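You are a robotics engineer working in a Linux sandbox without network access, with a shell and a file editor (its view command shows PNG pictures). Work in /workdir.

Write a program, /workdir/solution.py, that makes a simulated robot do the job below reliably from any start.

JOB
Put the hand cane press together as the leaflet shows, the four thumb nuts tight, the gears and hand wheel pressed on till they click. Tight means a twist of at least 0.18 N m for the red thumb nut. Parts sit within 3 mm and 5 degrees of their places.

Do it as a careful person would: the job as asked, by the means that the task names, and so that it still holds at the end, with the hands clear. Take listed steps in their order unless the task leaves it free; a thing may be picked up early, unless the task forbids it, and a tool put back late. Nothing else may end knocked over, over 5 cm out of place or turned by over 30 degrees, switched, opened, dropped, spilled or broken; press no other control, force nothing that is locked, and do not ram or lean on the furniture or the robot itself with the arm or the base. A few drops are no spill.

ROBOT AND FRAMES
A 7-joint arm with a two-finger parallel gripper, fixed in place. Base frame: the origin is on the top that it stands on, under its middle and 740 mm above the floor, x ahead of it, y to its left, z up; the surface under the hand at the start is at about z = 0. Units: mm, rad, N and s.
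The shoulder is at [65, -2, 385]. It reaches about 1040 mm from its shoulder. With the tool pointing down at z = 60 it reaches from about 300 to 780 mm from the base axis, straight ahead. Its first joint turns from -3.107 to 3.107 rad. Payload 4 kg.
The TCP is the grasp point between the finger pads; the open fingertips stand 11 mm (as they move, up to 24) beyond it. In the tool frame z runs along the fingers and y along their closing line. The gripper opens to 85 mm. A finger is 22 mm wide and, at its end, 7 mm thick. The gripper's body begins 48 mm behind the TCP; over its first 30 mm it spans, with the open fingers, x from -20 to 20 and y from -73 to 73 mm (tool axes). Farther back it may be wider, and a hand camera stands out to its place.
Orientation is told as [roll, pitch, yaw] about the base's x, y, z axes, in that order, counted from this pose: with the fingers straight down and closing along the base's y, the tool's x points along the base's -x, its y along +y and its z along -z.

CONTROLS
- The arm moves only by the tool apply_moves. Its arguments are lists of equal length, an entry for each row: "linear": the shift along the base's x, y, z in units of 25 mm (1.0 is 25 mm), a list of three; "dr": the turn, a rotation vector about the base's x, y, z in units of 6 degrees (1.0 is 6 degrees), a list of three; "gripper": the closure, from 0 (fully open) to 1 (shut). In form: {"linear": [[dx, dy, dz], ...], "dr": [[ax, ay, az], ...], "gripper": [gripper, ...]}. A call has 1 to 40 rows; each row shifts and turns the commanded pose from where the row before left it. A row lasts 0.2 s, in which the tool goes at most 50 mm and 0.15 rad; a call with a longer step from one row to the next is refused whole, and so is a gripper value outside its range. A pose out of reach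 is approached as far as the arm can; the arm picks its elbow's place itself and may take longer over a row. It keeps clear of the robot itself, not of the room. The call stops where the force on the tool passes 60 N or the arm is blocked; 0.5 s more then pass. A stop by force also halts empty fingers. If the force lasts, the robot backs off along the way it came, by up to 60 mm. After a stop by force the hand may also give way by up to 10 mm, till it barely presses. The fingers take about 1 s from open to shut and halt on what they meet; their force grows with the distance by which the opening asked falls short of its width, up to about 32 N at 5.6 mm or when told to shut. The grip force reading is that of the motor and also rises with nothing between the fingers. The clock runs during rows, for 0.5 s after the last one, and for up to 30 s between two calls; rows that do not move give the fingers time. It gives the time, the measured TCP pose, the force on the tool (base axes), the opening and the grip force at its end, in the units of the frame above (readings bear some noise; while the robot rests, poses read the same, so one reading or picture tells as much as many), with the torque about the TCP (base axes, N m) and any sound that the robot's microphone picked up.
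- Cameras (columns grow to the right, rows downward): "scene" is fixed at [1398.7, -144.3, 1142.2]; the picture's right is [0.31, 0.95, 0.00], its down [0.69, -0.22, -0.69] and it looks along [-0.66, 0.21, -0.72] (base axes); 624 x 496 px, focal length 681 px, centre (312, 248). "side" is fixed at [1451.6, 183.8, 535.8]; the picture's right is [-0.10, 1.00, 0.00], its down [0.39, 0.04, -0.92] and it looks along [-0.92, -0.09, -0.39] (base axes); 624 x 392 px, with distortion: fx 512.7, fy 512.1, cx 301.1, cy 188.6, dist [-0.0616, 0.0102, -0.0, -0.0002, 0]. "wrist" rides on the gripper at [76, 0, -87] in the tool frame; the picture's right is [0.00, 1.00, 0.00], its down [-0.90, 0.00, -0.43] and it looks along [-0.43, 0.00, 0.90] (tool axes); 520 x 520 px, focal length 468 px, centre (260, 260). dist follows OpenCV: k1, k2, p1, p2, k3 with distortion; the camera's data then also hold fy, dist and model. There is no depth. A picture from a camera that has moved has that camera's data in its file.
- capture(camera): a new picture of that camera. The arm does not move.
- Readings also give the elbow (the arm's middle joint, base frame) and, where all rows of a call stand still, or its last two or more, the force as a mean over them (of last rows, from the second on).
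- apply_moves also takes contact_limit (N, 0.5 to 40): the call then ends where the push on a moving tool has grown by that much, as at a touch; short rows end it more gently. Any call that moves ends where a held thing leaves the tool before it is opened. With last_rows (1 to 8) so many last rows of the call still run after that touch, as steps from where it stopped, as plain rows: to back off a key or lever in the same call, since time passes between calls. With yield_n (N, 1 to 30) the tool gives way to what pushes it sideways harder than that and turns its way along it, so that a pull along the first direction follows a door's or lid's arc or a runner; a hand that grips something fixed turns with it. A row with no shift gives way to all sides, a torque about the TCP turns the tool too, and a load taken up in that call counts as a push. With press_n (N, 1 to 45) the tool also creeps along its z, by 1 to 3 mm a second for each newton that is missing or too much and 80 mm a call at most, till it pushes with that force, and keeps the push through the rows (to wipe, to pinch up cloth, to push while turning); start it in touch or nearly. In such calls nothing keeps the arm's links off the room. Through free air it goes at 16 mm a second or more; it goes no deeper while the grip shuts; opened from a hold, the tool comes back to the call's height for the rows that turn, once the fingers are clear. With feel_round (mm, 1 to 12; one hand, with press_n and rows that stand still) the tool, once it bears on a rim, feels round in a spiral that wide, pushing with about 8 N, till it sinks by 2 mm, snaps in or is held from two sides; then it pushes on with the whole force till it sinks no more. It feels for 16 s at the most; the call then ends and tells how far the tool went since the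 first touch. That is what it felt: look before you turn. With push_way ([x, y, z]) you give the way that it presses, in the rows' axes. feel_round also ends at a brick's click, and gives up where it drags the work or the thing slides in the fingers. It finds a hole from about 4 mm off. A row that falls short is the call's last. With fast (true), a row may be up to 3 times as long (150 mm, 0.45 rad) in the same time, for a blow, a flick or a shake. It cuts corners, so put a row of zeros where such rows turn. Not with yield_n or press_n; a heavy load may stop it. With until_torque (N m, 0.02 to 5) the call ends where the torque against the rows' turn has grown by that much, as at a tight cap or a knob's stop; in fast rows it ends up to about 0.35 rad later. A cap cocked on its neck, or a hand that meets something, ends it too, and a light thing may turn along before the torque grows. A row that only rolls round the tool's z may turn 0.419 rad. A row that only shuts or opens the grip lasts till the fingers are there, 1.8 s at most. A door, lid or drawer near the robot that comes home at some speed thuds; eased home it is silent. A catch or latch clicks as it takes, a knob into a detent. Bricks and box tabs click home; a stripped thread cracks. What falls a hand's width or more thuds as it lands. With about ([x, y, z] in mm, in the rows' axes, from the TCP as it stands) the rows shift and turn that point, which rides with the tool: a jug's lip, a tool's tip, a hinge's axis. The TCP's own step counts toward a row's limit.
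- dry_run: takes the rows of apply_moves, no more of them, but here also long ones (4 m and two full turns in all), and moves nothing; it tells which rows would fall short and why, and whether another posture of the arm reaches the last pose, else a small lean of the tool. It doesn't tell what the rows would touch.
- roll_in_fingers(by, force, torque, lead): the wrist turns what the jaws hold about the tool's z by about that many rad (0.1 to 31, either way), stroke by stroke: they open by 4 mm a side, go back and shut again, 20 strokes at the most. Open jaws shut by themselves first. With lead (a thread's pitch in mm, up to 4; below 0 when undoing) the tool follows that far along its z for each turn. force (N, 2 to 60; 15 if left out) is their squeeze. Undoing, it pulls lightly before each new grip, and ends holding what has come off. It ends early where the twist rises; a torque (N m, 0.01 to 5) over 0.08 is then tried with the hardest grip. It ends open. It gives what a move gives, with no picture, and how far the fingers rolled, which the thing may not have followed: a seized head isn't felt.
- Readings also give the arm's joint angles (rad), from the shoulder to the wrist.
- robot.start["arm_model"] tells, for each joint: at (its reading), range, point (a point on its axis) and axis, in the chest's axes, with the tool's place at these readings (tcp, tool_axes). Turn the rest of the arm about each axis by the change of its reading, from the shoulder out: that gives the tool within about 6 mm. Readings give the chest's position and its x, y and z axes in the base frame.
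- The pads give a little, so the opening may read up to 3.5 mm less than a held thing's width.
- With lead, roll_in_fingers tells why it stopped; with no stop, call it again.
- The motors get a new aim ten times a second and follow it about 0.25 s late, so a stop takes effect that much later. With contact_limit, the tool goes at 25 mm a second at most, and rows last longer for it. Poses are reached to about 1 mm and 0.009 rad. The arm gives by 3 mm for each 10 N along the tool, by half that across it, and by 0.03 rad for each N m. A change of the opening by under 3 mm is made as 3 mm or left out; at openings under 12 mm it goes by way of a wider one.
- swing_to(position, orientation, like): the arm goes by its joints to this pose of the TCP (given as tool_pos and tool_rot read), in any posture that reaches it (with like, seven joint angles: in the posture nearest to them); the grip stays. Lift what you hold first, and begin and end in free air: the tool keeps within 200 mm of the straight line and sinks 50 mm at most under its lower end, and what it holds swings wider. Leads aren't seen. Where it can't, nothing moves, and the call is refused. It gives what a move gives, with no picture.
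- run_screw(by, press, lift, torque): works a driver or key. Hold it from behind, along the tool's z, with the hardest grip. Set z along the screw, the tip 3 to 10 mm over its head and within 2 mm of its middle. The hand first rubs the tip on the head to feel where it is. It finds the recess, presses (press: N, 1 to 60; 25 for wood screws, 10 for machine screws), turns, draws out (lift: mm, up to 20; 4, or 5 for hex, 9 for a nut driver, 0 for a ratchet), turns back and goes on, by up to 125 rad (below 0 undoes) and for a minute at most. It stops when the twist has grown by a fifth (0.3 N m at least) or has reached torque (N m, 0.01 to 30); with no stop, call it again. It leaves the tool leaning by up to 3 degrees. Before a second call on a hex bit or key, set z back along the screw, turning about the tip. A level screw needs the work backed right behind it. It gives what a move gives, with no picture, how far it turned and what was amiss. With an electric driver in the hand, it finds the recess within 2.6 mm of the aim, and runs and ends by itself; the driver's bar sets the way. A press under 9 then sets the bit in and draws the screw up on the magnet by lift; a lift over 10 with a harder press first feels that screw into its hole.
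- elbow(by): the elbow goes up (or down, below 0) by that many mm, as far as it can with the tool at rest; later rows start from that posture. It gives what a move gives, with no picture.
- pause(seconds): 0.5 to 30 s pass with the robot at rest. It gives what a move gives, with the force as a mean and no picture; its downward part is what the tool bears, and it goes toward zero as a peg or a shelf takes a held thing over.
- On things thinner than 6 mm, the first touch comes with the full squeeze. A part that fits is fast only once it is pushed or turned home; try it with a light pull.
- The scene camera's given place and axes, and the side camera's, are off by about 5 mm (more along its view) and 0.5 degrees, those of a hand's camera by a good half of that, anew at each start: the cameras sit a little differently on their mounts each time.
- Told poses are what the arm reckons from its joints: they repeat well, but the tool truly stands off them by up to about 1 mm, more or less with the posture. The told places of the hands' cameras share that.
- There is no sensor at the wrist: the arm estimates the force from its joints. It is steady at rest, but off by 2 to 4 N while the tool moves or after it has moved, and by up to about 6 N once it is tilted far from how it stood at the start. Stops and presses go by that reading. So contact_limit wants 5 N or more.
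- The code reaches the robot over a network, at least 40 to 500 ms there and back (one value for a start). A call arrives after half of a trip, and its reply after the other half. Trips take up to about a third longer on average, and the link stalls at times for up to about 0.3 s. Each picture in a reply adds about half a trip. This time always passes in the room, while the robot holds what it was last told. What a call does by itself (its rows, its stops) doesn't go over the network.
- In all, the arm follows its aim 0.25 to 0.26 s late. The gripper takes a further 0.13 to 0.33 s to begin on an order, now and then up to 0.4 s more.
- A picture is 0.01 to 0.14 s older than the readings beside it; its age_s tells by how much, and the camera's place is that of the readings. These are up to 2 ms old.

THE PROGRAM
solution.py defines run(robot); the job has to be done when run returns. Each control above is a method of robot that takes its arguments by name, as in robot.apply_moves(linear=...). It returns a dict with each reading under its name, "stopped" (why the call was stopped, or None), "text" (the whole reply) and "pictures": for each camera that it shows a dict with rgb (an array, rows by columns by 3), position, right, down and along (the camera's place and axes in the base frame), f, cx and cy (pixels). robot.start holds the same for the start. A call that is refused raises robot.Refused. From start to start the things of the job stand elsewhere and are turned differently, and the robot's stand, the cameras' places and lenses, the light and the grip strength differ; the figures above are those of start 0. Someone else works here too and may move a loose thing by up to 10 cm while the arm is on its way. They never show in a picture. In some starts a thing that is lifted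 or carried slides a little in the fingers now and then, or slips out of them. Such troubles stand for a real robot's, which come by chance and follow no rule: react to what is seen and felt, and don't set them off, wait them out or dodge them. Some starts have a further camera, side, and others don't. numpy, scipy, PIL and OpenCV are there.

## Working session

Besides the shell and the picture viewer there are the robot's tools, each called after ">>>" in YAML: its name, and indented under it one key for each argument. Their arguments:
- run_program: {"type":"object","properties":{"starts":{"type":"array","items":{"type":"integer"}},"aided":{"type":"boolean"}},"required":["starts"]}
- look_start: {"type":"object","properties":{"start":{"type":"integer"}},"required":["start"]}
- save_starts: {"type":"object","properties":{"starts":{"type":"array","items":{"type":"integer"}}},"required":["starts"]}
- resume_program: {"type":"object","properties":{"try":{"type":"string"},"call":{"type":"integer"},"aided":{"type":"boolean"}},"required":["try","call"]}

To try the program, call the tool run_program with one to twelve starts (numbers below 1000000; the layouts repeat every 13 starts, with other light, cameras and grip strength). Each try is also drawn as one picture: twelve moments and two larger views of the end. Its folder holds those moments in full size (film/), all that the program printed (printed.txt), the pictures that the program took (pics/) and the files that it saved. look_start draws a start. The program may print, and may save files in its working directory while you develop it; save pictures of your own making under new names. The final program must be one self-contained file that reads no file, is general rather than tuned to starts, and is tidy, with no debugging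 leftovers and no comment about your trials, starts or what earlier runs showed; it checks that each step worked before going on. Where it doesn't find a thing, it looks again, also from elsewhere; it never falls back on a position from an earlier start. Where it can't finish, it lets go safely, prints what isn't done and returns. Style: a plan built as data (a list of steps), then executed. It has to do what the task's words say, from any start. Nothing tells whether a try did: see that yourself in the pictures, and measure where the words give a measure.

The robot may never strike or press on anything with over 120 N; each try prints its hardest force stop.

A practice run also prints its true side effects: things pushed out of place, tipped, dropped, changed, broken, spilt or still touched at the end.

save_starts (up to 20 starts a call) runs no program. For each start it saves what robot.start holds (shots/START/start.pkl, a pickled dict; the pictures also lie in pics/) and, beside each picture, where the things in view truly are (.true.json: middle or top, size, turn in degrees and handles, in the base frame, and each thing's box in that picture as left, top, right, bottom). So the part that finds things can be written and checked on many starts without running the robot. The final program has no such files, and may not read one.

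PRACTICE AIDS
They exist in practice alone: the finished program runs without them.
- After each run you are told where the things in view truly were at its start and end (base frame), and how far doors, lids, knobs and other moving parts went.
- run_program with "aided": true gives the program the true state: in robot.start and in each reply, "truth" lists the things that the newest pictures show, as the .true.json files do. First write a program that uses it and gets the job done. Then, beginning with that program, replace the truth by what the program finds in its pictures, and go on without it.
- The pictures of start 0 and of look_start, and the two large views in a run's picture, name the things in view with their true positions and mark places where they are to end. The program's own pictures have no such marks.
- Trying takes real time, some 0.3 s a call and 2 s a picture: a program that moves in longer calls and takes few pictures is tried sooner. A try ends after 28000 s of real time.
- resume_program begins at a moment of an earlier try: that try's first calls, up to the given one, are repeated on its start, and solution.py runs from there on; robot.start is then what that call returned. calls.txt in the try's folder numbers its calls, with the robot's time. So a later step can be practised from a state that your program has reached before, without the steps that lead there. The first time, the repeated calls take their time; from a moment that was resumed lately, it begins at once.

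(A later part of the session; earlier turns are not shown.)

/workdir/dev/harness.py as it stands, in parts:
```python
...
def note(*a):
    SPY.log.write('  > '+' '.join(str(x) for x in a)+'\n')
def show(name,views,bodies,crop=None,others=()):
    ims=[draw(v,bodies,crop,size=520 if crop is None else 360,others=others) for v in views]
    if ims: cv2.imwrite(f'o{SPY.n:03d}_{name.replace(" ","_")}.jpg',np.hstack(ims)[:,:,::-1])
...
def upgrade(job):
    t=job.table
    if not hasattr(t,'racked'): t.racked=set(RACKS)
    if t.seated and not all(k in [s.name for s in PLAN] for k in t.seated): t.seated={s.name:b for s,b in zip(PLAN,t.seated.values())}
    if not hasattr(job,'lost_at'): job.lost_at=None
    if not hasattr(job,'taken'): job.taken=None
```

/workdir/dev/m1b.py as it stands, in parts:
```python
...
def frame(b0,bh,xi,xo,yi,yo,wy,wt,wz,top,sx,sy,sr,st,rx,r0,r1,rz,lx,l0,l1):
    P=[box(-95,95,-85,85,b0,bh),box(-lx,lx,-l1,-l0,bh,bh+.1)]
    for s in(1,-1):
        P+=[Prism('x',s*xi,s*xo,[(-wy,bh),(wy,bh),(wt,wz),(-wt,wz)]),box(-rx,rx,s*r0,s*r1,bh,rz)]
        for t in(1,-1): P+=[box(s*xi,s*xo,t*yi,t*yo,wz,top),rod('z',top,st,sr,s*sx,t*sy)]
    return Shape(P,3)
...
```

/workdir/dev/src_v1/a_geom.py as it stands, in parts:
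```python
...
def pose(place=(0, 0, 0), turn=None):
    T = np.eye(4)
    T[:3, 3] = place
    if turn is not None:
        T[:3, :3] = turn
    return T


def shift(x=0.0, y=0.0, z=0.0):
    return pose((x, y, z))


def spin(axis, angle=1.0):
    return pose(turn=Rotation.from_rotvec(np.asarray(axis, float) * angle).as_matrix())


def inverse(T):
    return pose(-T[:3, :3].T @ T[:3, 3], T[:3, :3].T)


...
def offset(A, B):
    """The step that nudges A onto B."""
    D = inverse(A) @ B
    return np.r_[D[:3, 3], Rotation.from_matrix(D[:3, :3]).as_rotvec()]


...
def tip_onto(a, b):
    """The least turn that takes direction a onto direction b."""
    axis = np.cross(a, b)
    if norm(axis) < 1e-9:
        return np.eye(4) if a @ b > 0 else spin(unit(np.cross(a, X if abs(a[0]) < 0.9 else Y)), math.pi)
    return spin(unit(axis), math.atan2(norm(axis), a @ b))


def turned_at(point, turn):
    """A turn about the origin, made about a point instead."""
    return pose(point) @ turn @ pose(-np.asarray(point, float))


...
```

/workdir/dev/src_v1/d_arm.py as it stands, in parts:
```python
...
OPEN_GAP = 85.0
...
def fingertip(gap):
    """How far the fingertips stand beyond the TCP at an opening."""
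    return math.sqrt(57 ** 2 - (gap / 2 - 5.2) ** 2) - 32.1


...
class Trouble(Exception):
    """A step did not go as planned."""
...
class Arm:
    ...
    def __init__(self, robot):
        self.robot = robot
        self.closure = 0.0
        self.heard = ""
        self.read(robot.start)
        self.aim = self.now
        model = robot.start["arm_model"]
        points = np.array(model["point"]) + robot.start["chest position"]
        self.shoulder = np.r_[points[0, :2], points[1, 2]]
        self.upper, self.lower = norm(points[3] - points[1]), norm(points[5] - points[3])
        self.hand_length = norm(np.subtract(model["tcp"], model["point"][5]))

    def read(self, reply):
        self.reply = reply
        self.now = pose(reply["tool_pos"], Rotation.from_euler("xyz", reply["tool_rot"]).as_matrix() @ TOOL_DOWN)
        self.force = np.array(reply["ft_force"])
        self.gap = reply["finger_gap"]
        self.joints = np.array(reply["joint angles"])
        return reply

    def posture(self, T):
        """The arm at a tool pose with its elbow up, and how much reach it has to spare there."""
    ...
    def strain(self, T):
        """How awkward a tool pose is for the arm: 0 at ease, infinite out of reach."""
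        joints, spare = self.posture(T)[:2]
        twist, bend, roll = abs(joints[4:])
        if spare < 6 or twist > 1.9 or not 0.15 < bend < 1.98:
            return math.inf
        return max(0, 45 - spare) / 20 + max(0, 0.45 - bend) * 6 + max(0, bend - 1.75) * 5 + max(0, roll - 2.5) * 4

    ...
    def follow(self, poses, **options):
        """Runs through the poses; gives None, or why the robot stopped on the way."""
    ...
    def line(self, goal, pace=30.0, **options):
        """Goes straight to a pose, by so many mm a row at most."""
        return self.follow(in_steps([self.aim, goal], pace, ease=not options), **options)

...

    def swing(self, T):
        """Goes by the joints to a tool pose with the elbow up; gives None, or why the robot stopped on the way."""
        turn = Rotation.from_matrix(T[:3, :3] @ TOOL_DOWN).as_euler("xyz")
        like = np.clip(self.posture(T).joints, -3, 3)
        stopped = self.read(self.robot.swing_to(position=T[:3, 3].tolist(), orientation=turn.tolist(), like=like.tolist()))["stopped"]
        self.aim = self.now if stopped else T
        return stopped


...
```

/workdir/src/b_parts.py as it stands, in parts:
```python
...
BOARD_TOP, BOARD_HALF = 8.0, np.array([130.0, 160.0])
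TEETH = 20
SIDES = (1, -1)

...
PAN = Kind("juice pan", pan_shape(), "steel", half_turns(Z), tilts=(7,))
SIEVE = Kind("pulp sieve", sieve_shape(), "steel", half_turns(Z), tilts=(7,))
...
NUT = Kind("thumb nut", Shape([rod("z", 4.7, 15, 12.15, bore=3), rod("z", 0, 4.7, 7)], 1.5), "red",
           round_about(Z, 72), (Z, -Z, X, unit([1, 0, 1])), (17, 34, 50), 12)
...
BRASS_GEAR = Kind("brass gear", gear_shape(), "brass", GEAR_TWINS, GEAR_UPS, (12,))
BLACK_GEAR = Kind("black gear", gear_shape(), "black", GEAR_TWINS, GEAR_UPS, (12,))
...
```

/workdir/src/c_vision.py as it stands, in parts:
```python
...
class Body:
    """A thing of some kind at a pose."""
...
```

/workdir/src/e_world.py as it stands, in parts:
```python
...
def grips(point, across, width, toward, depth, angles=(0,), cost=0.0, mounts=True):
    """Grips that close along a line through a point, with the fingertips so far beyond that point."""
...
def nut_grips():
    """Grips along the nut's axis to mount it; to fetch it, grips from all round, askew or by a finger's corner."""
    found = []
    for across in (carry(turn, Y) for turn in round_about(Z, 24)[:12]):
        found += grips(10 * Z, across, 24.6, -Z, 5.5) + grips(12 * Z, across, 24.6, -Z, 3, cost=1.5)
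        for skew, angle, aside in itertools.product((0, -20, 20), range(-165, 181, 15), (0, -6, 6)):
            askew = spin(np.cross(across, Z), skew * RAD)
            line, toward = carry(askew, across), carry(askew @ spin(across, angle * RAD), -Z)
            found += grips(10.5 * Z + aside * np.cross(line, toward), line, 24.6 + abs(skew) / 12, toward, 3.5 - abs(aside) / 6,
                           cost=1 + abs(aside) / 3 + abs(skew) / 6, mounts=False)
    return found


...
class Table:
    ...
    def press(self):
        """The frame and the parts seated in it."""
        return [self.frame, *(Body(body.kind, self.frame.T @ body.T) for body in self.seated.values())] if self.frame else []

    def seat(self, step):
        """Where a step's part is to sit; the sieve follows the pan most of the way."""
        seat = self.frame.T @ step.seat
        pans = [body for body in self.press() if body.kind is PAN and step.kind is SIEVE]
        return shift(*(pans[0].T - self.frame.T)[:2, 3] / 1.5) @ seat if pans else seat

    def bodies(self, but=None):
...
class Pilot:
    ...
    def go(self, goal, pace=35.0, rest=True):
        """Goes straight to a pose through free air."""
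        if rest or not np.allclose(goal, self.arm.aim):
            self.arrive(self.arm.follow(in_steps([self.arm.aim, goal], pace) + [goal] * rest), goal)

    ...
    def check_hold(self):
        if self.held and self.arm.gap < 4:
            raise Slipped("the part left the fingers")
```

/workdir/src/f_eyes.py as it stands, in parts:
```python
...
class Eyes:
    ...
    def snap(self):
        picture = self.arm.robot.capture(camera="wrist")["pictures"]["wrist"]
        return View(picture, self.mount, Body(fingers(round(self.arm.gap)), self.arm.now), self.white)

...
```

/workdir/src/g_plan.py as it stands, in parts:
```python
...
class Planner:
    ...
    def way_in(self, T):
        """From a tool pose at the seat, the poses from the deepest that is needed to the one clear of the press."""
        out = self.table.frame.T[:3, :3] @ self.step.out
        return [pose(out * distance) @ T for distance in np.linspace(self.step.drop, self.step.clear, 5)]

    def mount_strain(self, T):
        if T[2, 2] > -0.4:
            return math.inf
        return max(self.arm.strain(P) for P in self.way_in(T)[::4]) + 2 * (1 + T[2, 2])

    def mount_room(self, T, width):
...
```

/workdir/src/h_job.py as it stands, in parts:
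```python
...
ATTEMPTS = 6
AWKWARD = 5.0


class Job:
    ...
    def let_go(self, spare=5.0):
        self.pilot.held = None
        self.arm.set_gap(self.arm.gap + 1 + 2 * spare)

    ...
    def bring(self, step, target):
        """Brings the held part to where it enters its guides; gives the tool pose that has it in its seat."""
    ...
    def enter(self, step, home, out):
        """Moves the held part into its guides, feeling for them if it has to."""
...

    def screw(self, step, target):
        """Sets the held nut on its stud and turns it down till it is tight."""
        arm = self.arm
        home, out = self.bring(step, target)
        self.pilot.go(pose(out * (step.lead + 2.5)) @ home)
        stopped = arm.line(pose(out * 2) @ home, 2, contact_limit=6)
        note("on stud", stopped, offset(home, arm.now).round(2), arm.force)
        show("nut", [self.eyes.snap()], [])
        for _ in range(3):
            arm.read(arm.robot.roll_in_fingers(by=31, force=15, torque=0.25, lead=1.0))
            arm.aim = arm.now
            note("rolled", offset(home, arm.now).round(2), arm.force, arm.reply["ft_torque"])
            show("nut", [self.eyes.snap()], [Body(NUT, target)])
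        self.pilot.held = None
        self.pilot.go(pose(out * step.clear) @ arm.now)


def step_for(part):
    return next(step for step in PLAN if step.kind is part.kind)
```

```bash
cd /workdir && cat src/c_vision.py; cat dev/s_dev.py dev/harness.py; cat dev/lg.sh
```

```text
from b_parts import *  # part

# -------------------------------------------------------------------- vision


# How much a pixel is of each colour, from log(red / green), log(green / blue) and
# log(brightness), all taken against the table's colour, and from the edges around it.
TINTS = {
    "red": lambda rg, gb, light, busy: ramp(rg - 0.3 * np.maximum(gb, 0), 0.25, 0.5),
    "green": lambda rg, gb, light, busy: ramp(rg, -0.15, -0.3) * ramp(gb, -0.14, -0.04),
    "blue": lambda rg, gb, light, busy: ramp(rg, -0.08, -0.18) * ramp(gb, -0.1, -0.18),
    "brass": lambda rg, gb, light, busy: ramp(gb, 0.33, 0.5) * ramp(rg, -0.05, 0.05) * ramp(rg - 0.3 * gb, 0.4, 0.25),
    "wood": lambda rg, gb, light, busy: (ramp(gb, 0.07, 0.15) * ramp(gb, 0.5, 0.36) * ramp(rg, 0.0, 0.06)
                                         * ramp(rg, 0.35, 0.25) * ramp(light, -0.9, -0.6)),
    "black": lambda rg, gb, light, busy: ramp(light, -0.4, -0.8) * ramp(abs(rg), 0.25, 0.15) * ramp(gb, 0.3, 0.18),
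    "white": lambda rg, gb, light, busy: (ramp(light, -1.0, -0.65) * ramp(gb, 0.17, 0.09) * ramp(abs(rg), 0.14, 0.08)
                                          * np.maximum(0.2 + 0.6 * busy, ramp(light - cv2.blur(np.maximum(light, -0.15), (81, 81)), 0.08, 0.2))),
    "steel": lambda rg, gb, light, busy: (ramp(gb, 0.12, 0.04) * ramp(gb, -0.24, -0.16) * ramp(abs(rg), 0.2, 0.12)
                                          * (0.2 + 0.4 * busy + 0.4 * ramp(rg + gb, -0.03, -0.09))),
    "print": lambda rg, gb, light, busy: busy * ramp(gb, 0.2, 0.1) * ramp(light, -1.2, -0.6),
}


def tone_of(light):
    """Light on a scale on which the camera's grain is alike in dark and bright places."""
    return 16 * np.sqrt(light + 6)


def way_of(directions):
    """Which of the eight edge maps belongs to each direction in the picture."""
    return np.rint(np.arctan2(directions[..., 1], directions[..., 0]) * 8 / math.pi).astype(int) % 8


class View:
    """One picture with its camera, and maps of its edges and colours."""

    def __init__(self, picture, mount=np.eye(4), hand=None, white=None):
        axes = Rotation.from_matrix(np.c_[picture["right"], picture["down"], picture["along"]]).as_matrix()
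        self.told = pose(picture["position"], axes)
        self.camera = self.told @ mount
        self.hand = hand
        self.slack = 1.0
        self.focal = picture["f"]
        self.centre = np.array([picture["cx"], picture["cy"]]) - 0.5
        self.rgb = np.asarray(picture["rgb"], np.uint8)
        self.size = np.array(self.rgb.shape[1::-1])
        self.light = cv2.GaussianBlur(np.float32(self.rgb), (0, 0), 0.7)
        self.white = self.usual_white() if white is None else white
        self.maps = {}

    def usual_white(self):
        """A first guess at the table's colour: that of the bright and plain pixels within the arm's reach."""
        uv = np.mgrid[0:self.size[0]:4, 0:self.size[1]:4].reshape(2, -1).T
        near = uv[norm(self.ground(uv, 0)[:, :2], axis=1) < 900]
        colours = self.rgb[near[:, 1], near[:, 0]] if len(near) > 100 else self.rgb.reshape(-1, 3)
        bright = colours[colours[:, 2] >= np.percentile(colours[:, 2], 70)]
        return np.median(bright, 0)

    def kept(self, key, make):
        if key not in self.maps:
            self.maps[key] = make()
        return self.maps[key]

    def tint(self, colour):
        """How much each pixel is of a colour, from 0 to 1."""
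        def make():
            r, g, b = np.log((cv2.GaussianBlur(self.light, (0, 0), 0.5) + 8) / np.float32(self.white + 8)).transpose(2, 0, 1)
            return np.float16(TINTS[colour](r - g, g - b, g, self.busy()))
        return self.kept(colour, make)

    def slopes(self):
        """The strength of the edges across each of eight directions, in per cent."""
        def make():
            du, dv = (cv2.Sobel(tone_of(self.light), -1, *way, scale=0.125) for way in ((1, 0), (0, 1)))
            uu, uv, vv = (du * du).sum(2), (du * dv).sum(2), (dv * dv).sum(2)
            strength, way = np.sqrt(uu + vv), np.arctan2(2 * uv, uu - vv)
            strength = ramp(strength / (strength + 8), 0.2, 0.8)
            return np.uint8([100 * strength * np.maximum(np.cos(way - k * math.pi / 4), 0) ** 1.5 for k in range(8)])
        return self.kept("slopes", make)

    def busy(self):
        """How near each pixel is to edges, from 0 to 1."""
        return self.kept("busy", lambda: ramp(cv2.GaussianBlur(np.float32(self.slopes().max(0)), (0, 0), 5), 2, 12))

    def grain(self, slack):
        """The edge maps, spread by so many pixels, with less worth where edges run every way."""
        def make():
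            disc = cv2.getStructuringElement(cv2.MORPH_ELLIPSE, (2 * slack + 1,) * 2)
            maps = np.array([cv2.GaussianBlur(cv2.dilate(m, disc), (0, 0), 0.6 * slack) for m in self.slopes()])
            return np.int8(maps - maps.sum(0, np.int16) // 16)
        return self.kept(slack, make)

    def cells(self, uv):
        """The rows and columns nearest to places in the picture."""
        uv = np.clip(uv + 0.5, 0, self.size - 1).astype(np.intp)
        return uv[..., 1], uv[..., 0]

    @property
    def eye(self):
        return self.camera[:3, 3]

    def pixels(self, points):
        q = carry(inverse(self.camera), points)
        return q[..., :2] / np.maximum(q[..., 2:], 1) * self.focal + self.centre

    def ground(self, pixels, height):
        """Where the rays through the pixels meet a level plane."""
        rays = np.c_[(np.reshape(pixels, (-1, 2)) - self.centre) / self.focal, np.ones(np.size(pixels) // 2)]
        rays = rays @ self.camera[:3, :3].T
        return self.eye + rays * ((height - self.eye[2]) / np.minimum(rays[:, 2:], -0.05))

    def shows(self, points, others=(), border=4):
        """Which points are in the picture and not hidden by the hand or by other bodies."""
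        uv = self.pixels(points)
        seen = ((uv > border) & (uv < self.size - 1 - border)).all(1)
        for body in [*others, *filter(None, [self.hand])]:
            if seen.any() and body.may_block(points[seen], self.eye):
                local = inverse(body.T)
                seen[seen] = ~body.kind.shape.blocks(carry(local, points[seen]), carry(local, self.eye))
        return seen

    def edge_peaks(self, uv, normals, reach):
        """Offsets and strengths of the edges that cross lines of so many pixels either way."""
        steps = np.arange(-reach - 1, reach + 1.01, 0.5)
        profile = 0
        for aside in (-1.5, 0, 1.5):
            line = uv[:, None] + normals[:, None] * steps[:, None] + normals[:, None, ::-1] * (-aside, aside)
            profile = profile + cv2.remap(self.light, line.astype(np.float32), None, cv2.INTER_LINEAR,
                                          borderMode=cv2.BORDER_REPLICATE) / 3
        slope = norm(profile[:, 2:] - profile[:, :-2], axis=2)
        before, here, after = slope[:, :-2], slope[:, 1:-1], slope[:, 2:]
        tone = tone_of(profile)
        contrast = norm(tone[:, 3:-1] - tone[:, 1:-3], axis=2)
        peak = (here >= before) & (here > after) & (contrast > 2)
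        finer = 0.25 * (after - before) / np.maximum(2 * here - after - before, 1e-6)
        return steps[2:-2] + np.where(peak, finer, 0), np.where(peak, contrast / (contrast + 10), 0)

    def edge_points(self, shape, T, others=(), most=600):
        """The edge points that should show: their indices, their places in the camera's axes,
        the outward normals of their planes of sight, and which of them are on the outline."""
        local = inverse(self.camera) @ T
        k, outline = shape.seen_from(inverse(local)[:3, 3])
        q = carry(local, shape.points[k])
        planes = np.cross(q, shape.tangents[k] @ local[:3, :3].T)
        planes[(planes @ local[:3, :3] * shape.faces[k].sum(1)).sum(1) < 0] *= -1
        width = norm(planes[:, :2], axis=1)
        keep = np.flatnonzero((width > 0.25 * q[:, 2]) & self.shows(carry(T, shape.lifted[k]), others))
        if len(keep) > most:
            keep = keep[np.linspace(0, len(keep) - 1, most).astype(int)]
        return k[keep], q[keep], planes[keep] / width[keep, None], outline[keep]


class Body:
    """A thing of some kind at a pose."""

    def __init__(self, kind, T, rating=0.0):
        self.kind, self.T, self.rating = kind, T, rating

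    @property
    def middle(self):
        return carry(self.T, self.kind.shape.middle)

    def may_block(self, points, eye, margin=0.0):
        rays, to_middle = points - eye, self.middle - eye
        nearest = rays * np.clip(rays @ to_middle / (rays ** 2).sum(1), 0, 1)[:, None]
        return (norm(nearest - to_middle, axis=1) < self.kind.shape.radius + margin).any()


def fit(shape, guess, views, spread, reaches=(8, 5, 3, 2), others=(), mount_spread=None):
    """The pose near a guess at which the shape's edges lie on those of the pictures, and that pose
    as each picture has it (the arm tells a camera's place to about a millimetre only).

    spread is a square root of the guess's covariance, in the shape's own axes. With mount_spread the
    camera's place on the hand is fitted too, and the views are changed to match.
    """
    T, count = guess, len(views)
    slips = np.zeros((count, 3))
    slack = [0.001 if count == 1 else view.slack * (0.2 + 0.002 * norm(view.eye - guess[:3, 3])) for view in views]
    sigmas = np.r_[np.ones(6), np.full(6, 1e-6) if mount_spread is None else mount_spread, np.repeat(slack, 3)]
    trust = np.diag(sigmas ** -2.0)
    trust[:6, :6] = np.linalg.inv(spread @ spread.T)
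    for reach in reaches:
        rows = []
        for n, view in enumerate(views):
            k, q, planes, _ = view.edge_points(shape, pose(slips[n]) @ T, others)
            if len(k) > 5:
                slope = planes * view.focal / q[:, 2:]
                own = slope @ (inverse(view.camera) @ T)[:3, :3]
                jacobian = np.c_[own, np.cross(shape.points[k], own), -slope, -np.cross(q, slope), np.zeros((len(k), 3 * count))]
                jacobian[:, 12 + 3 * n:15 + 3 * n] = slope @ view.camera[:3, :3].T
                found = view.edge_peaks(q[:, :2] / q[:, 2:] * view.focal + view.centre, planes[:, :2], reach)
                rows.append((jacobian, *found, np.full((len(k), 1), min(0.5, 60 / len(k)))))
        if not rows:
            break
        jacobian, places, strengths, weights = (np.vstack(part) for part in zip(*rows))
        remount = np.zeros(6) if mount_spread is None else offset(views[0].camera, views[0].told)
        pull = trust @ np.r_[offset(T, guess), remount, -slips.ravel()]
        step = np.zeros(len(pull))
        for blur in np.geomspace(reach / 2, max(reach / 5, 0.6), 6):
            votes = strengths * np.exp(-0.5 * ((places - (jacobian @ step)[:, None]) / blur) ** 2)
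            total = votes.sum(1)
            weighted = jacobian * (weights[:, 0] * total / (total + 0.15) / blur ** 2)[:, None]
            step = np.linalg.solve(weighted.T @ jacobian + trust,
                                   weighted.T @ ((votes * places).sum(1) / (total + 1e-9)) + pull)
        T = nudge(T, step[:6])
        slips += step[12:].reshape(-1, 3)
        if mount_spread is not None:
            for view in views:
                view.camera = nudge(view.camera, step[6:12])
    return T, [pose(slip) @ T for slip in slips]


def spread_of(T, shifts, turns, centre=(0, 0, 0), axes=np.eye(3)):
    """Leeway along and about the given axes (base frame), through a point of the shape, as fit takes it."""
    local = T[:3, :3].T @ axes
    lever = np.cross(centre, local.T).T
    return np.block([[local * shifts, lever * turns], [np.zeros((3, 3)), local * turns]])


def rate(kind, poses, views, others=(), enough=None):
    """How well the pictures bear out a thing at its pose in each: about 1 if it is there, under 0.5 if not.

    The rating is cut where the shares of the thing that show in the pictures add up to less than enough.
    """
    shape = kind.shape
    total, weight = 0.0, 0.0
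    for T, view in zip(poses, views):
        k, q, planes, outline = view.edge_points(shape, T, others)
        filling = carry(T, shape.filling)
        filling = filling[view.shows(filling, others)]
        if len(k) < 12 or len(filling) < 5 or not outline.any():
            continue
        uv, normals, scale = q[:, :2] / q[:, 2:] * view.focal + view.centre, planes[:, :2], view.focal / q[:, 2].mean()
        places, strengths = view.edge_peaks(uv, normals, 3)
        near = np.exp(-0.5 * (places / max(0.9, 0.45 * scale)) ** 2)
        edges = np.average((ramp(strengths, 0.1, 0.5) * near).max(1), weights=1 + outline)
        tint = view.tint(kind.colour)
        around = (uv + normals * (3 + scale))[outline]
        colour = tint[view.cells(view.pixels(filling))].mean() - 0.6 * tint[view.cells(around)].mean()
        if kind.ribs:
            along = view.pixels(carry(T, X)) - view.pixels(T[:3, 3])
            ribbed = view.slopes()[(way_of(along), *view.cells(view.pixels(filling)))].mean()
            colour -= 0.5 * ramp(kind.ribs * (ribbed - 5.5), 2.5, -2.5)
        share = len(filling) / len(shape.filling)
        total += share * (0.8 * edges + 0.5 * colour)
        weight += share
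    return total / max(weight, enough or (0.3 if len(views) == 1 else 1.25))


def beyond_boards(points, boards):
    """How far outside the nearest board each point is; below 0 over a board."""
    beyond = np.full(len(points), 1e4)
    for board in boards:
        beyond = np.minimum(beyond, (abs(carry(inverse(board.T), points)[:, :2]) - BOARD_HALF).max(1))
    return beyond


def floor_height(points, boards):
    return BOARD_TOP * (beyond_boards(points, boards) < 0)


def rise(shape, T, boards, moves=np.zeros((1, 1, 3))):
    """How far a shape has to rise, after each of the moves, to just touch the table or a board."""
    points = carry(T, shape.points)
    points = points[points[:, 2] < points[:, 2].min() + BOARD_TOP]
    points = points[np.argsort(points[:, 2])][::1 + len(points) // 60] + moves
    return (floor_height(points.reshape(-1, 3), boards).reshape(len(moves), -1) - points[..., 2]).max(1)


def downhill(place, radius, boards):
    """The level directions in which a thing at a place could lean off a board's edge."""
    ways = []
    for board in boards:
        local = carry(inverse(board.T), place)[:2]
        beyond = abs(local) - BOARD_HALF
        if beyond.max() < radius + 5:
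            ways += [board.T[:3, k] * np.sign(local[k]) for k in (0, 1) if beyond[k] > -8]
    return ways + [unit(sum(ways))] if len(ways) == 2 else ways


def seeds(kind, views, centre, span, others, boards):
    """Places around a centre where the pictures show the kind's colour, the likeliest first."""
    step = max(3.0, kind.shape.radius / 12)
    line = np.arange(-span, span + 1, step)
    grid = np.stack(np.meshgrid(line + centre[0], line + centre[1], [np.ptp(kind.shape.corners[:, 2]) / 2 + 5]), -1).reshape(-1, 3)
    heat, weight = np.zeros(len(grid)), np.full(len(grid), 0.05)
    for view in views:
        seen = view.shows(grid)
        tint = view.tint(kind.colour)[view.cells(view.pixels(grid))] * seen
        lit = np.flatnonzero(tint > 0.05)
        if len(lit):
            taken = lit[~view.shows(view.ground(view.pixels(grid[lit]), 0), others)]
            tint[taken], seen[taken] = 0, False
        heat += tint
        weight += 0.15 + 0.85 * seen
    heat = (heat / weight).reshape(len(line), -1) ** 1.5
    heat = sum(share * cv2.GaussianBlur(heat, (0, 0), size * kind.shape.radius / step) for share, size in ((1, 0.3), (-0.8, 1)))
    width = 2 * round(0.4 * kind.shape.radius / step) + 1
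    peaks = np.flatnonzero((heat == cv2.dilate(heat, np.ones((width, width)))) & (heat > 0.04))
    nearness = ramp(beyond_boards(grid[peaks], boards), 120, -10)
    return grid[peaks[np.argsort(-heat.ravel()[peaks] * (0.15 + nearness ** 2))]]


def ways_to_lie(kind, place, boards):
    leans = [spin(np.cross(Z, way), tilt) for way in downhill(place, kind.shape.radius, boards) for tilt in kind.tilts]
    return kind.rests + [lean @ rest for lean in leans for rest in kind.rests if kind is not NUT or rest[2, 2] > 0.99]


def scan(kind, views, seed, turns, others, boards, keep=5):
    """Of the given turns and the places near a seed, the few that match the pictures best."""
    shape = kind.shape
    step = max(2.0, shape.radius / 16)
    line = np.arange(-8, 9) * step
    moves = np.stack(np.meshgrid(line, line, [0]), -1).reshape(-1, 1, 3)
    near = [[body for body in others if body.may_block(seed[None], view.eye, shape.radius)] for view in views]
    on_edge = abs(beyond_boards(seed[None], boards)[0]) < shape.radius + line[-1]
    guesses = []
    for turn in turns:
        T = pose(seed) @ turn @ pose(-shape.middle)
        T = shift(z=rise(shape, T, boards)[0]) @ T
        if on_edge:
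            moves[:, 0, 2] = rise(shape, T, boards, moves * (1, 1, 0))
        score, weight = np.zeros(len(moves)), 0.0
        for view, blockers in zip(views, near):
            filling = carry(T, shape.filling[:30])
            filling = filling[view.shows(filling, blockers)]
            if len(filling) < 6:
                continue
            k, q, planes, outline = view.edge_points(shape, T, blockers, most=70)
            if outline.sum() < 5:
                continue
            slack = max(1, round(0.7 * step * view.focal / q[:, 2].mean()))
            uv = view.pixels(carry(T, shape.points[k]) + moves)
            tint = view.tint(kind.colour)
            score += len(filling) / 30 * (
                0.01 * view.grain(slack)[(way_of(planes), *view.cells(uv))].mean(1)
                + 0.5 * tint[view.cells(view.pixels(filling + moves))].mean(1)
                - 0.4 * tint[view.cells(uv[:, outline] + planes[outline, :2] * (2 + 1.5 * slack))].mean(1))
            weight += len(filling) / 30
        guesses.append((score.max() / max(weight, 1.5), pose(moves[score.argmax(), 0]) @ T))
    guesses.sort(key=lambda guess: -guess[0])
    usual = [guess for guess in guesses[keep:] if guess[1][2, 2] > 0.8]
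    return [T for _, T in guesses[:keep] + usual[:2]]


def reaches_for(error, place, views):
    """Ever shorter ranges, in pixels, in which to seek the edges of a thing that is known to so many mm."""
    first = np.clip(max(error * view.focal / norm(place - view.eye) for view in views), 4, 24)
    return np.rint(np.geomspace(first, 2, 2 + round(2 * math.log(first / 2))))


def refine(kind, guess, views, others, boards):
    """A body fitted to the pictures from a rough guess; it lies level unless it is on a board's edge."""
    shape = kind.shape
    middle = carry(guess, shape.middle)
    leans = kind.tilts and (abs(guess[2, :3]).max() < 0.98 or downhill(middle, shape.radius, boards))
    tilt = 0.15 if leans else 0.3 / shape.radius
    spread = spread_of(guess, [shape.radius / 4, shape.radius / 4, 3 if leans else 1.5], [tilt, tilt, 0.2], shape.middle)
    T, poses = fit(shape, guess, views, spread, reaches_for(max(3.5, shape.radius / 14), middle, views), others)
    return Body(kind, T, rate(kind, poses, views, others))


def candidates(kind, views, centre, span, others, boards, count, turns, patience):
    """Bodies fitted at one seed after another, till enough of them are sure."""
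    found, sure = [], []
    for k, seed in enumerate(seeds(kind, views, centre, span, others, boards)[:count + patience]):
        if len(sure) >= count and k > count:
            break
        guesses = scan(kind, views, seed, turns(kind, seed, boards), others, boards)
        best = max((refine(kind, T, views, others, boards) for T in guesses), key=lambda body: body.rating)
        found.append(best)
        if best.rating > 0.85 and not any(overlap(best, body) for body in sure):
            sure.append(best)
    return found


def overlap(one, other):
    """Whether two bodies claim the same room."""
    small, large = sorted((one, other), key=lambda body: body.kind.shape.radius)
    points = carry(inverse(large.T) @ small.T, small.kind.shape.filling)
    corners = large.kind.shape.corners
    return ((points > corners.min(0)) & (points < corners.max(0))).all(1).mean() > 0.25


def search(wanted, views, centre, span, others=(), boards=(), least=0.55, turns=ways_to_lie, patience=14):
    """The things that the pictures show around a centre, the surest first; wanted tells how many of each kind."""
    found = [body for kind, count in wanted.items()
             for body in candidates(kind, views, centre, span, others, boards, count, turns, patience)]
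    best, rivals = [], [body for body in others if body.kind in wanted or body.kind.ribs]
    for body in sorted(found, key=lambda body: -body.rating):
        room = sum(other.kind is body.kind for other in best) < wanted[body.kind]
        if room and body.rating > least and not any(overlap(body, other) for other in best + rivals):
            best.append(body)
    missing = Counter(wanted) - Counter(body.kind for body in best)
    if best and missing:
        best += search(missing, views, centre, span, [*others, *best], boards, least, turns, patience)
    return best
import sys; sys.path.insert(0,'/workdir/dev')
import harness as H
from harness import *
def run(robot):
    robot=H.spy(robot); stop=open('/workdir/dev/stop.txt').read().strip()
    if robot.start['clock']>1: job=H.restore(robot.start); h_job.ATTEMPTS=int(open('/workdir/dev/tries.txt').read())
    else:
        job=Job(robot); job.survey()
    for k,step in enumerate(PLAN):
        if step.name in job.table.seated: continue
        job.arm.follow([job.arm.aim]); H.save(job,f'{k:02d}')
        if stop and step.name.startswith(stop): break
        note('STEP',step.name)
        job.carry_out(step)
    print('cpu',round(time.process_time()))
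"""dev wrapper: imports src, pickles state per step, saves overlays."""
import os; os.environ['OPENBLAS_NUM_THREADS']='1'
import sys,pickle,copyreg,glob,time,traceback
sys.path[:0]=['/workdir/src','/workdir/dev']
import a_geom,b_parts,c_vision,d_arm,e_world,f_eyes,g_plan,h_job
from h_job import *
sys.modules['g_job']=h_job
from vis import draw,eul
import cv2
KINDS={k.name:k for k in vars(b_parts).values() if isinstance(k,Kind)}
def kind_by_name(n): return KINDS[n]
copyreg.pickle(Kind,lambda k:(kind_by_name,(k.name,)))
class Spy:
    def __init__(s,r): s.r=r; s.start=r.start; s.Refused=r.Refused; s.n=0; s.clock=r.start.get('clock',0); s.log=open('log.txt','w',buffering=1)
    def __getattr__(s,name):
        f=getattr(s.r,name)
        def g(**k):
            o=f(**k); s.n+=1
            if 'clock' in o: s.clock=o['clock']
            opts={a:b for a,b in k.items() if a not in('linear','dr','gripper','position','orientation','like')}
            extra={a:b for a,b in o.items() if a not in ('stopped','text','clock','tool_pos','tool_rot','ft_force','ft_torque','finger_gap','finger_force','joint angles','elbow','chest position','chest axes','truth','pictures') and 'joints allow' not in a}
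            s.log.write(f"#{s.n} t{s.clock} {name} {len(k.get('linear',[])) or ''} {opts or ''} "+(f"p{o['tool_pos']} f{o['ft_force']} gap{o['finger_gap']}/{o['finger_force']} J{o['joint angles'][2]},{o['joint angles'][6]} {o['stopped'] or ''} {extra or ''}" if 'tool_pos' in o else '')+'\n')
            if name not in('apply_moves','capture','swing_to') or 'feel_round' in k or 'press_n' in k: s.log.write('    '+' | '.join(l for l in o['text'].split('\n') if l.split(':')[0] not in o)[:600]+'\n')
            return o
        return g
SPY=None
def note(*a):
    SPY.log.write('  > '+' '.join(str(x) for x in a)+'\n')
def show(name,views,bodies,crop=None,others=()):
    ims=[draw(v,bodies,crop,size=520 if crop is None else 360,others=others) for v in views]
    if ims: cv2.imwrite(f'o{SPY.n:03d}_{name.replace(" ","_")}.jpg',np.hstack(ims)[:,:,::-1])
class P(pickle.Pickler):
    def persistent_id(s,o): return 'robot' if o is SPY else None
class U(pickle.Unpickler):
    def persistent_load(s,p): return SPY
def save(job,tag):
    job.arm.reply={k:v for k,v in job.arm.reply.items() if k!='pictures'}
    with open(f'state_{SPY.n:03d}_{tag}.pkl','wb') as f: P(f).dump((job.arm.reply['clock'],job.arm.reply['tool_pos'],job))
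    note('STATE',tag)
def restore(start):
    for fn in sorted(glob.glob('/workdir/runs/*/state_*.pkl'),key=os.path.getmtime,reverse=True):
        try: c,p,job=U(open(fn,'rb')).load()
        except Exception: continue
        if abs(c-start['clock'])<20 and norm(np.subtract(p,start['tool_pos']))<1.5:
            print('resumed',fn[14:]); job.arm.read(start); upgrade(job); return job
    raise SystemExit('no state')
def spy(robot):
    global SPY
    SPY=Spy(robot); return SPY
_search=c_vision.search
def search_logged(wanted,views,*a,**k):
    t=time.process_time(); r=_search(wanted,views,*a,**k)
    note('search',[(b.kind.name,round(float(b.rating),2),eul(b.T).tolist()) for b in r] or ('NONE',[k.name for k in wanted]),f'{time.process_time()-t:.1f}s')
    if len(views)<=2 and wanted: show(next(iter(wanted)).name,views,r,r[0] if len(r)==1 else None)
    return r
f_eyes.search=search_logged
h_job.note=f_eyes.note=e_world.note=note; h_job.show=f_eyes.show=show

def upgrade(job):
    t=job.table
    if not hasattr(t,'racked'): t.racked=set(RACKS)
    if t.seated and not all(k in [s.name for s in PLAN] for k in t.seated): t.seated={s.name:b for s,b in zip(PLAN,t.seated.values())}
    if not hasattr(job,'lost_at'): job.lost_at=None
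    if not hasattr(job,'taken'): job.taken=None
# usage: lg.sh dir [from-pattern]
sed -n "/${2:-STEP}/,\$p" $1/log.txt | grep -e '>' -e '^    ' -e press_n -e sound -e click | grep -v -e STATE | sed 's/  */ /g; s/\[ /[/g; s/-0\. /0 /g; s/\b0\. /0 /g; s/the force on the tool changed by as much as was asked; the commanded pose now lies on the row.s line, as far along as the tool got/TOUCH/g' | cut -c1-${3:-200}
```

```bash
cd /workdir && ls runs | tail -8; cat runs/019_start9/log.txt | tail -40 | cut -c1-420; cat runs/019_start9/calls.txt | tail -14 | cut -c1-200
```

```text
016_start10
017_start10
018_start0
018_start1
018_start2
018_start5
018_start9
019_start9
#16 t1099.0 apply_moves 4 {'contact_limit': 9} p[773.6, 35.6, 36.3] f[2.1, -2.5, 0.1] gap42.4/0.1 J0.017,0.096  
#17 t1100.9 apply_moves 1  p[773.6, 35.7, 36.9] f[0.9, -1.5, 1.3] gap24.8/37.4 J0.014,0.099  {'mean force': [1.09, -1.47, 1.13]}
  > gripped 24.8 24.6 [ 0.34 -0.14  0.08 -0.    0.    0.  ]
#18 t1102.7 apply_moves 6  p[773.2, 35.3, 82.1] f[0.3, -1.0, -0.2] gap24.8/37.7 J0.014,0.099  
#19 t1104.5 apply_moves 6  p[767.8, 35.4, 218.9] f[1.6, 0.2, -1.6] gap24.8/37.1 J0.014,0.091  
#20 t1107.5 swing_to   p[644.4, 1.7, 243.4] f[2.2, 0.0, -0.5] gap24.8/37.9 J-0.019,0.834  
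#21 t1108.5 apply_moves 2  p[644.3, 1.7, 243.0] f[1.9, 0.0, -0.5] gap24.8/37.3 J-0.019,0.833  {'mean force': [1.93, -0.03, -0.53]}
#22 t1108.5 capture  {'camera': 'wrist'} 
  > sight 1.08 [ 0.95 -0.26  0.77 -0.01 -0.02 -0.  ] 0.9 [ 0.133  0.163  0.212 -0.002 -0.001 -0.001]
#23 t1109.6 apply_moves 1  p[644.4, 2.0, 243.0] f[1.3, -0.5, -0.7] gap24.8/37.9 J-0.012,0.824  
#24 t1110.9 apply_moves 4 {'contact_limit': 10} p[643.7, 1.7, 223.0] f[1.5, -1.6, 0.0] gap24.8/37.9 J-0.012,0.822  
#25 t1110.9 capture  {'camera': 'wrist'} 
  > sight 1.07 [ 0.68  0.05  0.71  0.   -0.   -0.  ] 0.92 [ 0.073  0.206  0.26  -0.001 -0.001 -0.001]
#26 t1112.2 apply_moves 2  p[643.9, 1.6, 220.3] f[0.5, -1.9, -1.0] gap24.8/38.1 J-0.014,0.829  
#27 t1114.0 apply_moves 6 {'contact_limit': 6} p[644.7, 2.3, 215.1] f[2.1, -1.9, 0.2] gap24.8/37.7 J-0.016,0.827 stopped in row 6: the force on the tool changed by as much as was asked; the commanded pose now lies on the row's line, as far along as the tool got {'stopped in row 6': "the force on the tool changed by as much as was asked; the commanded pose now lies on the row's line, as far along as the tool got"}
  > on stud stopped in row 6: the force on the tool changed by as much as was asked; the commanded pose now lies on the row's line, as far along as the tool got [ 1.01  0.15 -7.92 -0.    0.   -0.  ] [ 2.1 -1.9  0.2]
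#28 t1114.0 capture  {'camera': 'wrist'} 
#29 t1180.3 roll_in_fingers  {'by': 31, 'force': 15, 'torque': 0.25, 'lead': 1.0} p[644.7, 1.9, 212.5] f[0.9, 0.6, -1.0] gap38.0/0.1 J0.784,-2.932  {'mean force': [0.89, 0.29, -0.66], 'fingers rolled': 16.755, 'strokes': 6}
    
  > rolled [ 0.79  0.43 -5.31 -0.01  0.01 -2.09] [ 0.9  0.6 -1. ] [0.0, 0.13, -0.08]
#30 t1180.3 capture  {'camera': 'wrist'} 
#31 t1241.8 roll_in_fingers  {'by': 31, 'force': 15, 'torque': 0.25, 'lead': 1.0} p[645.2, 1.7, 211.3] f[2.9, -0.6, -1.6] gap38.0/0.0 J0.74,-2.786  {'mean force': [2.89, -0.66, -1.41], 'fingers rolled': 12.392, 'strokes': 5}
    
  > rolled [ 1.    0.94 -4.12 -0.01  0.01 -2.26] [ 2.9 -0.6 -1.6] [-0.01, 0.25, -0.12]
#32 t1241.8 capture  {'camera': 'wrist'} 
#33 t1295.6 roll_in_fingers  {'by': 31, 'force': 15, 'torque': 0.25, 'lead': 1.0} p[644.8, 0.6, 209.8] f[0.8, -1.4, -1.3] gap38.0/0.1 J0.333,-1.271 the twist at the wrist rose to the torque asked for {'mean force': [0.62, -1.44, -1.15], 'fingers rolled': 8.308, 'strokes': 5}
    
  > rolled [-0.05  1.37 -2.59  0.02 -0.01  2.31] [ 0.8 -1.4 -1.3] [0.23, 0.06, -0.18]
#34 t1295.6 capture  {'camera': 'wrist'} 
#35 t1297.2 apply_moves 4  p[645.1, 0.8, 244.9] f[1.9, -0.5, -2.6] gap0.0/30.3 J0.344,-1.281  
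#36 t1299.3 apply_moves 1  p[645.1, 0.8, 244.5] f[1.8, -0.6, -2.6] gap85.2/0.1 J0.342,-1.281  {'mean force': [1.87, -0.6, -2.64]}
#37 t1301.1 apply_moves 5  p[648.0, -25.5, 317.9] f[0.8, -1.6, -1.2] gap85.2/0.0 J0.34,-1.201  
#38 t1301.1 capture  {'camera': 'wrist'} 
#39 t1309.5 swing_to   p[648.9, 27.8, 317.5] f[-0.4, -0.4, 0.1] gap85.2/0.1 J-0.01,1.344  
#40 t1310.5 apply_moves 2  p[648.9, 27.9, 317.5] f[-0.5, -0.5, 0.1] gap85.2/0.0 J-0.01,1.344  {'mean force': [-0.45, -0.47, 0.1]}
#41 t1310.5 capture  {'camera': 'wrist'} 
  > register 0.92 [ 0.267 -0.034  0.024 -0.001 -0.    -0.001]
  > check 1.09 [-0.  -0.4  0.5] [-1.2  0.  -0.6]
#42 t1311.7 apply_moves 1  p[648.9, 27.9, 317.5] f[-0.4, -0.4, 0.0] gap85.2/0.1 J-0.01,1.344  {'mean force': [-0.44, -0.48, 0.09]}
  > STATE 13
521 1180.3 s roll_in_fingers
522 1180.4 s capture
523 1241.8 s roll_in_fingers
524 1241.8 s capture
525 1295.6 s roll_in_fingers
526 1295.7 s capture
527 1297.2 s apply_moves
528 1299.3 s apply_moves
529 1301.1 s apply_moves
530 1301.2 s capture
531 1309.5 s swing_to
532 1310.5 s apply_moves
533 1310.5 s capture
534 1311.7 s apply_moves
```

View /workdir/start0/pics/000_scene.png

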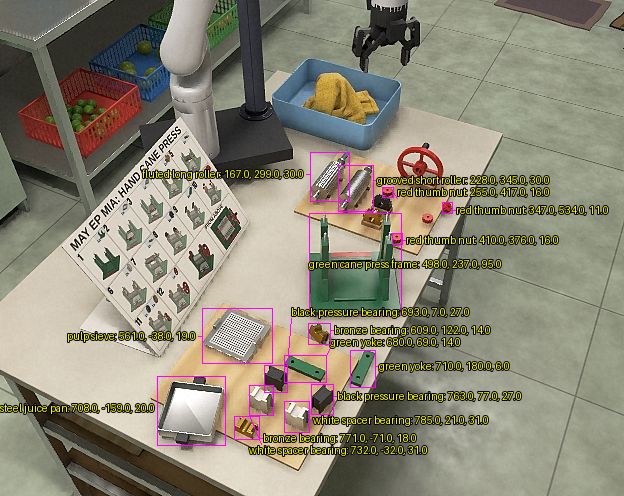

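```bash
cd /workdir && cat runs/*/log.txt | grep -o "{'[a-zA-Z ]*':" | sort | uniq -c | sort -rn | head -20; grep -h -i -e thud -e sound -e heard -e click runs/*/log.txt runs/*/printed.txt runs/*/calls.txt | cut -c1-330 | head; ls runs/019_start9; cat runs/019_start9/printed.txt | head -20
```

```text
    561 {'camera':
    526 {'mean force':
      4 {'stops so far':
      3 {'by':
calls.txt
film
film.png
log.txt
o009_black_gear.jpg
o009_thumb_nut.jpg
o022_sight.jpg
o025_sight.jpg
o028_nut.jpg
o030_nut.jpg
o032_nut.jpg
o034_nut.jpg
o041_check.jpg
pics
printed.txt
solution.py
state_001_12.pkl
state_042_13.pkl
resumed 018_start9/state_492_12.pkl
cpu 7
```

```bash
cd /workdir && python3 - <<'E'
import re
p='src/h_job.py'; s=open(p).read()
a=s.index("    def screw(self"); b=s.index("\n\ndef step_for")
s=s[:a]+'''    def screw(self, step, target):
        """Sets the held nut on its stud, starts the thread, and turns the nut down till it is tight."""
        arm, pilot = self.arm, self.pilot
        home, out = self.bring(step, target)
        seat = home @ pilot.held.T
        self.enter(step, home, out)
        note("on stud", offset(home, arm.now).round(2), arm.force, arm.joints[6])
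        turns = np.arange(0.14, min(3.0, arm.joints[6] + 2.8), 0.14)
        arm.follow([turned_at(seat[:3, 3], spin(-out, turn)) @ arm.aim for turn in turns], press_n=5)
        note("started", len(turns), (inverse(seat) @ arm.now)[:3, 3].round(2), arm.force, arm.joints[6])
        pilot.check_hold()
        height = np.clip(((arm.now @ pilot.held.T)[:3, 3] - seat[:3, 3]) @ out, 0, step.lead)
        self.let_go()
        show("nut", [self.eyes.snap()], [Body(NUT, pose(out * height) @ seat)])
        self.run_down(seat, height)
        pilot.go(pose(out * step.clear) @ arm.aim)

    def run_down(self, seat, height):
        """Rolls a nut that stands so high above its seat down its thread, till the twist tells that it is tight."""
        arm, out = self.arm, seat[:3, 2]
        for _ in range(8):
            upright = tip_onto(arm.now[:3, 2], -out) @ arm.now
            grasp = pose(seat[:3, 3] + out * (height + 5 + fingertip(NUT_WIDTH)), upright[:3, :3])
            self.pilot.go(grasp)
            stopped = arm.roll(31, TIGHT, THREAD_PITCH)
            height = max(0.0, height - arm.reply["fingers rolled"] / (2 * math.pi) * THREAD_PITCH)
            note("rolled", round(height, 1), (inverse(seat) @ arm.now)[:3, 3].round(2), arm.force, arm.reply["ft_torque"])
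            if stopped and "torque asked" in stopped:
                return
        raise Trouble("the nut does not get tight")

    def press_on(self, step, target):
        """Slides the held part onto its shaft and pushes till it clicks."""
        arm, pilot = self.arm, self.pilot
        home, out = self.bring(step, target)
        home = self.enter(step, home, out)
        show("on", [self.eyes.snap()], [])
        for force in (7, 15, 25):
            stopped = arm.line(pose(out * -8) @ home, 2, contact_limit=force)
            note("pushed", force, stopped and 1, round((arm.now[:3, 3] - home[:3, 3]) @ out, 1), (inverse(self.table.frame.T)[:3, :3] @ arm.force).round(1), arm.clicked)
            show("on", [self.eyes.snap()], [])
            if arm.clicked:
                break
        self.let_go()
        pilot.go(pose(out * step.clear) @ home)
'''+s[b:]
s=s.replace("AWKWARD = 5.0\n","AWKWARD = 5.0\nTIGHT = 0.35\n")
open(p,'w').write(s)
p='src/b_parts.py'; s=open(p).read()
s=s.replace("TEETH = 20\n","NUT_WIDTH, THREAD_PITCH = 24.6, 1.25\nTEETH = 20\n")
open(p,'w').write(s)
p='src/e_world.py'; s=open(p).read()
s=s.replace("across, 24.6, -Z, 5.5) + grips(12 * Z, across, 24.6,","across, NUT_WIDTH, -Z, 5.5) + grips(12 * Z, across, NUT_WIDTH,").replace("line, 24.6 + abs","line, NUT_WIDTH + abs")
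s=s.replace('''        """Where a step's part is to sit; the sieve follows the pan most of the way."""
        seat = self.frame.T @ step.seat
        pans = [body for body in self.press() if body.kind is PAN and step.kind is SIEVE]
        return shift(*(pans[0].T - self.frame.T)[:2, 3] / 1.5) @ seat if pans else seat
''','''        """Where a step's part is to sit; the sieve follows the pan most of the way, and the gears' teeth mesh."""
        seat = step.seat
        for body in self.seated.values():
            if step.kind is SIEVE and body.kind is PAN:
                seat = shift(*body.T[:2, 3] / 1.5) @ seat
            elif step.kind is BLACK_GEAR and body.kind is BRASS_GEAR:
                seat = seat @ spin(X, math.pi / TEETH - math.atan2(-body.T[1, 2], body.T[2, 2]))
        return self.frame.T @ seat
''')
open(p,'w').write(s)
p='src/d_arm.py'; s=open(p).read()
s=s.replace('''        self.heard = ""
''','''        self.clicked = False
''')
s=s.replace('''        self.joints = np.array(reply["joint angles"])
''','''        self.joints = np.array(reply["joint angles"])
        self.clicked |= "click" in reply["text"]
''')
s=s.replace('''    def swing(self, T):''','''    def roll(self, angle, torque, pitch):
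        """Rolls what is between the fingers down a thread, and leaves them open; gives None, or why it stopped."""
        stopped = self.read(self.robot.roll_in_fingers(by=angle, force=15, torque=torque, lead=pitch))["stopped"]
        self.aim, self.closure = self.now, 1 - self.gap / OPEN_GAP
        return stopped

    def swing(self, T):''')
open(p,'w').write(s)
p='src/g_plan.py'; s=open(p).read()
s=s.replace('''        return max(self.arm.strain(P) for P in self.way_in(T)[::4]) + 2 * (1 + T[2, 2])
''','''        short_turn = max(0, -2 * self.arm.posture(T).joints[6]) if self.step.method == "screw" else 0
        return max(self.arm.strain(P) for P in self.way_in(T)[::4]) + 2 * (1 + T[2, 2]) + short_turn
''')
open(p,'w').write(s)
p='dev/harness.py'; s=open(p).read()
s+="    if not hasattr(job.arm,'clicked'): job.arm.clicked=False\n"
s=s.replace("job.arm.read(start); upgrade(job)","upgrade(job); job.arm.read(start)")
open(p,'w').write(s)
E
echo -n "brass gear" > dev/stop.txt; echo 2 > dev/tries.txt; python3 -c "
import sys; sys.path.insert(0,'dev'); import harness"; diff solution.py dev/s_dev.py
```

```text
(no output)
```

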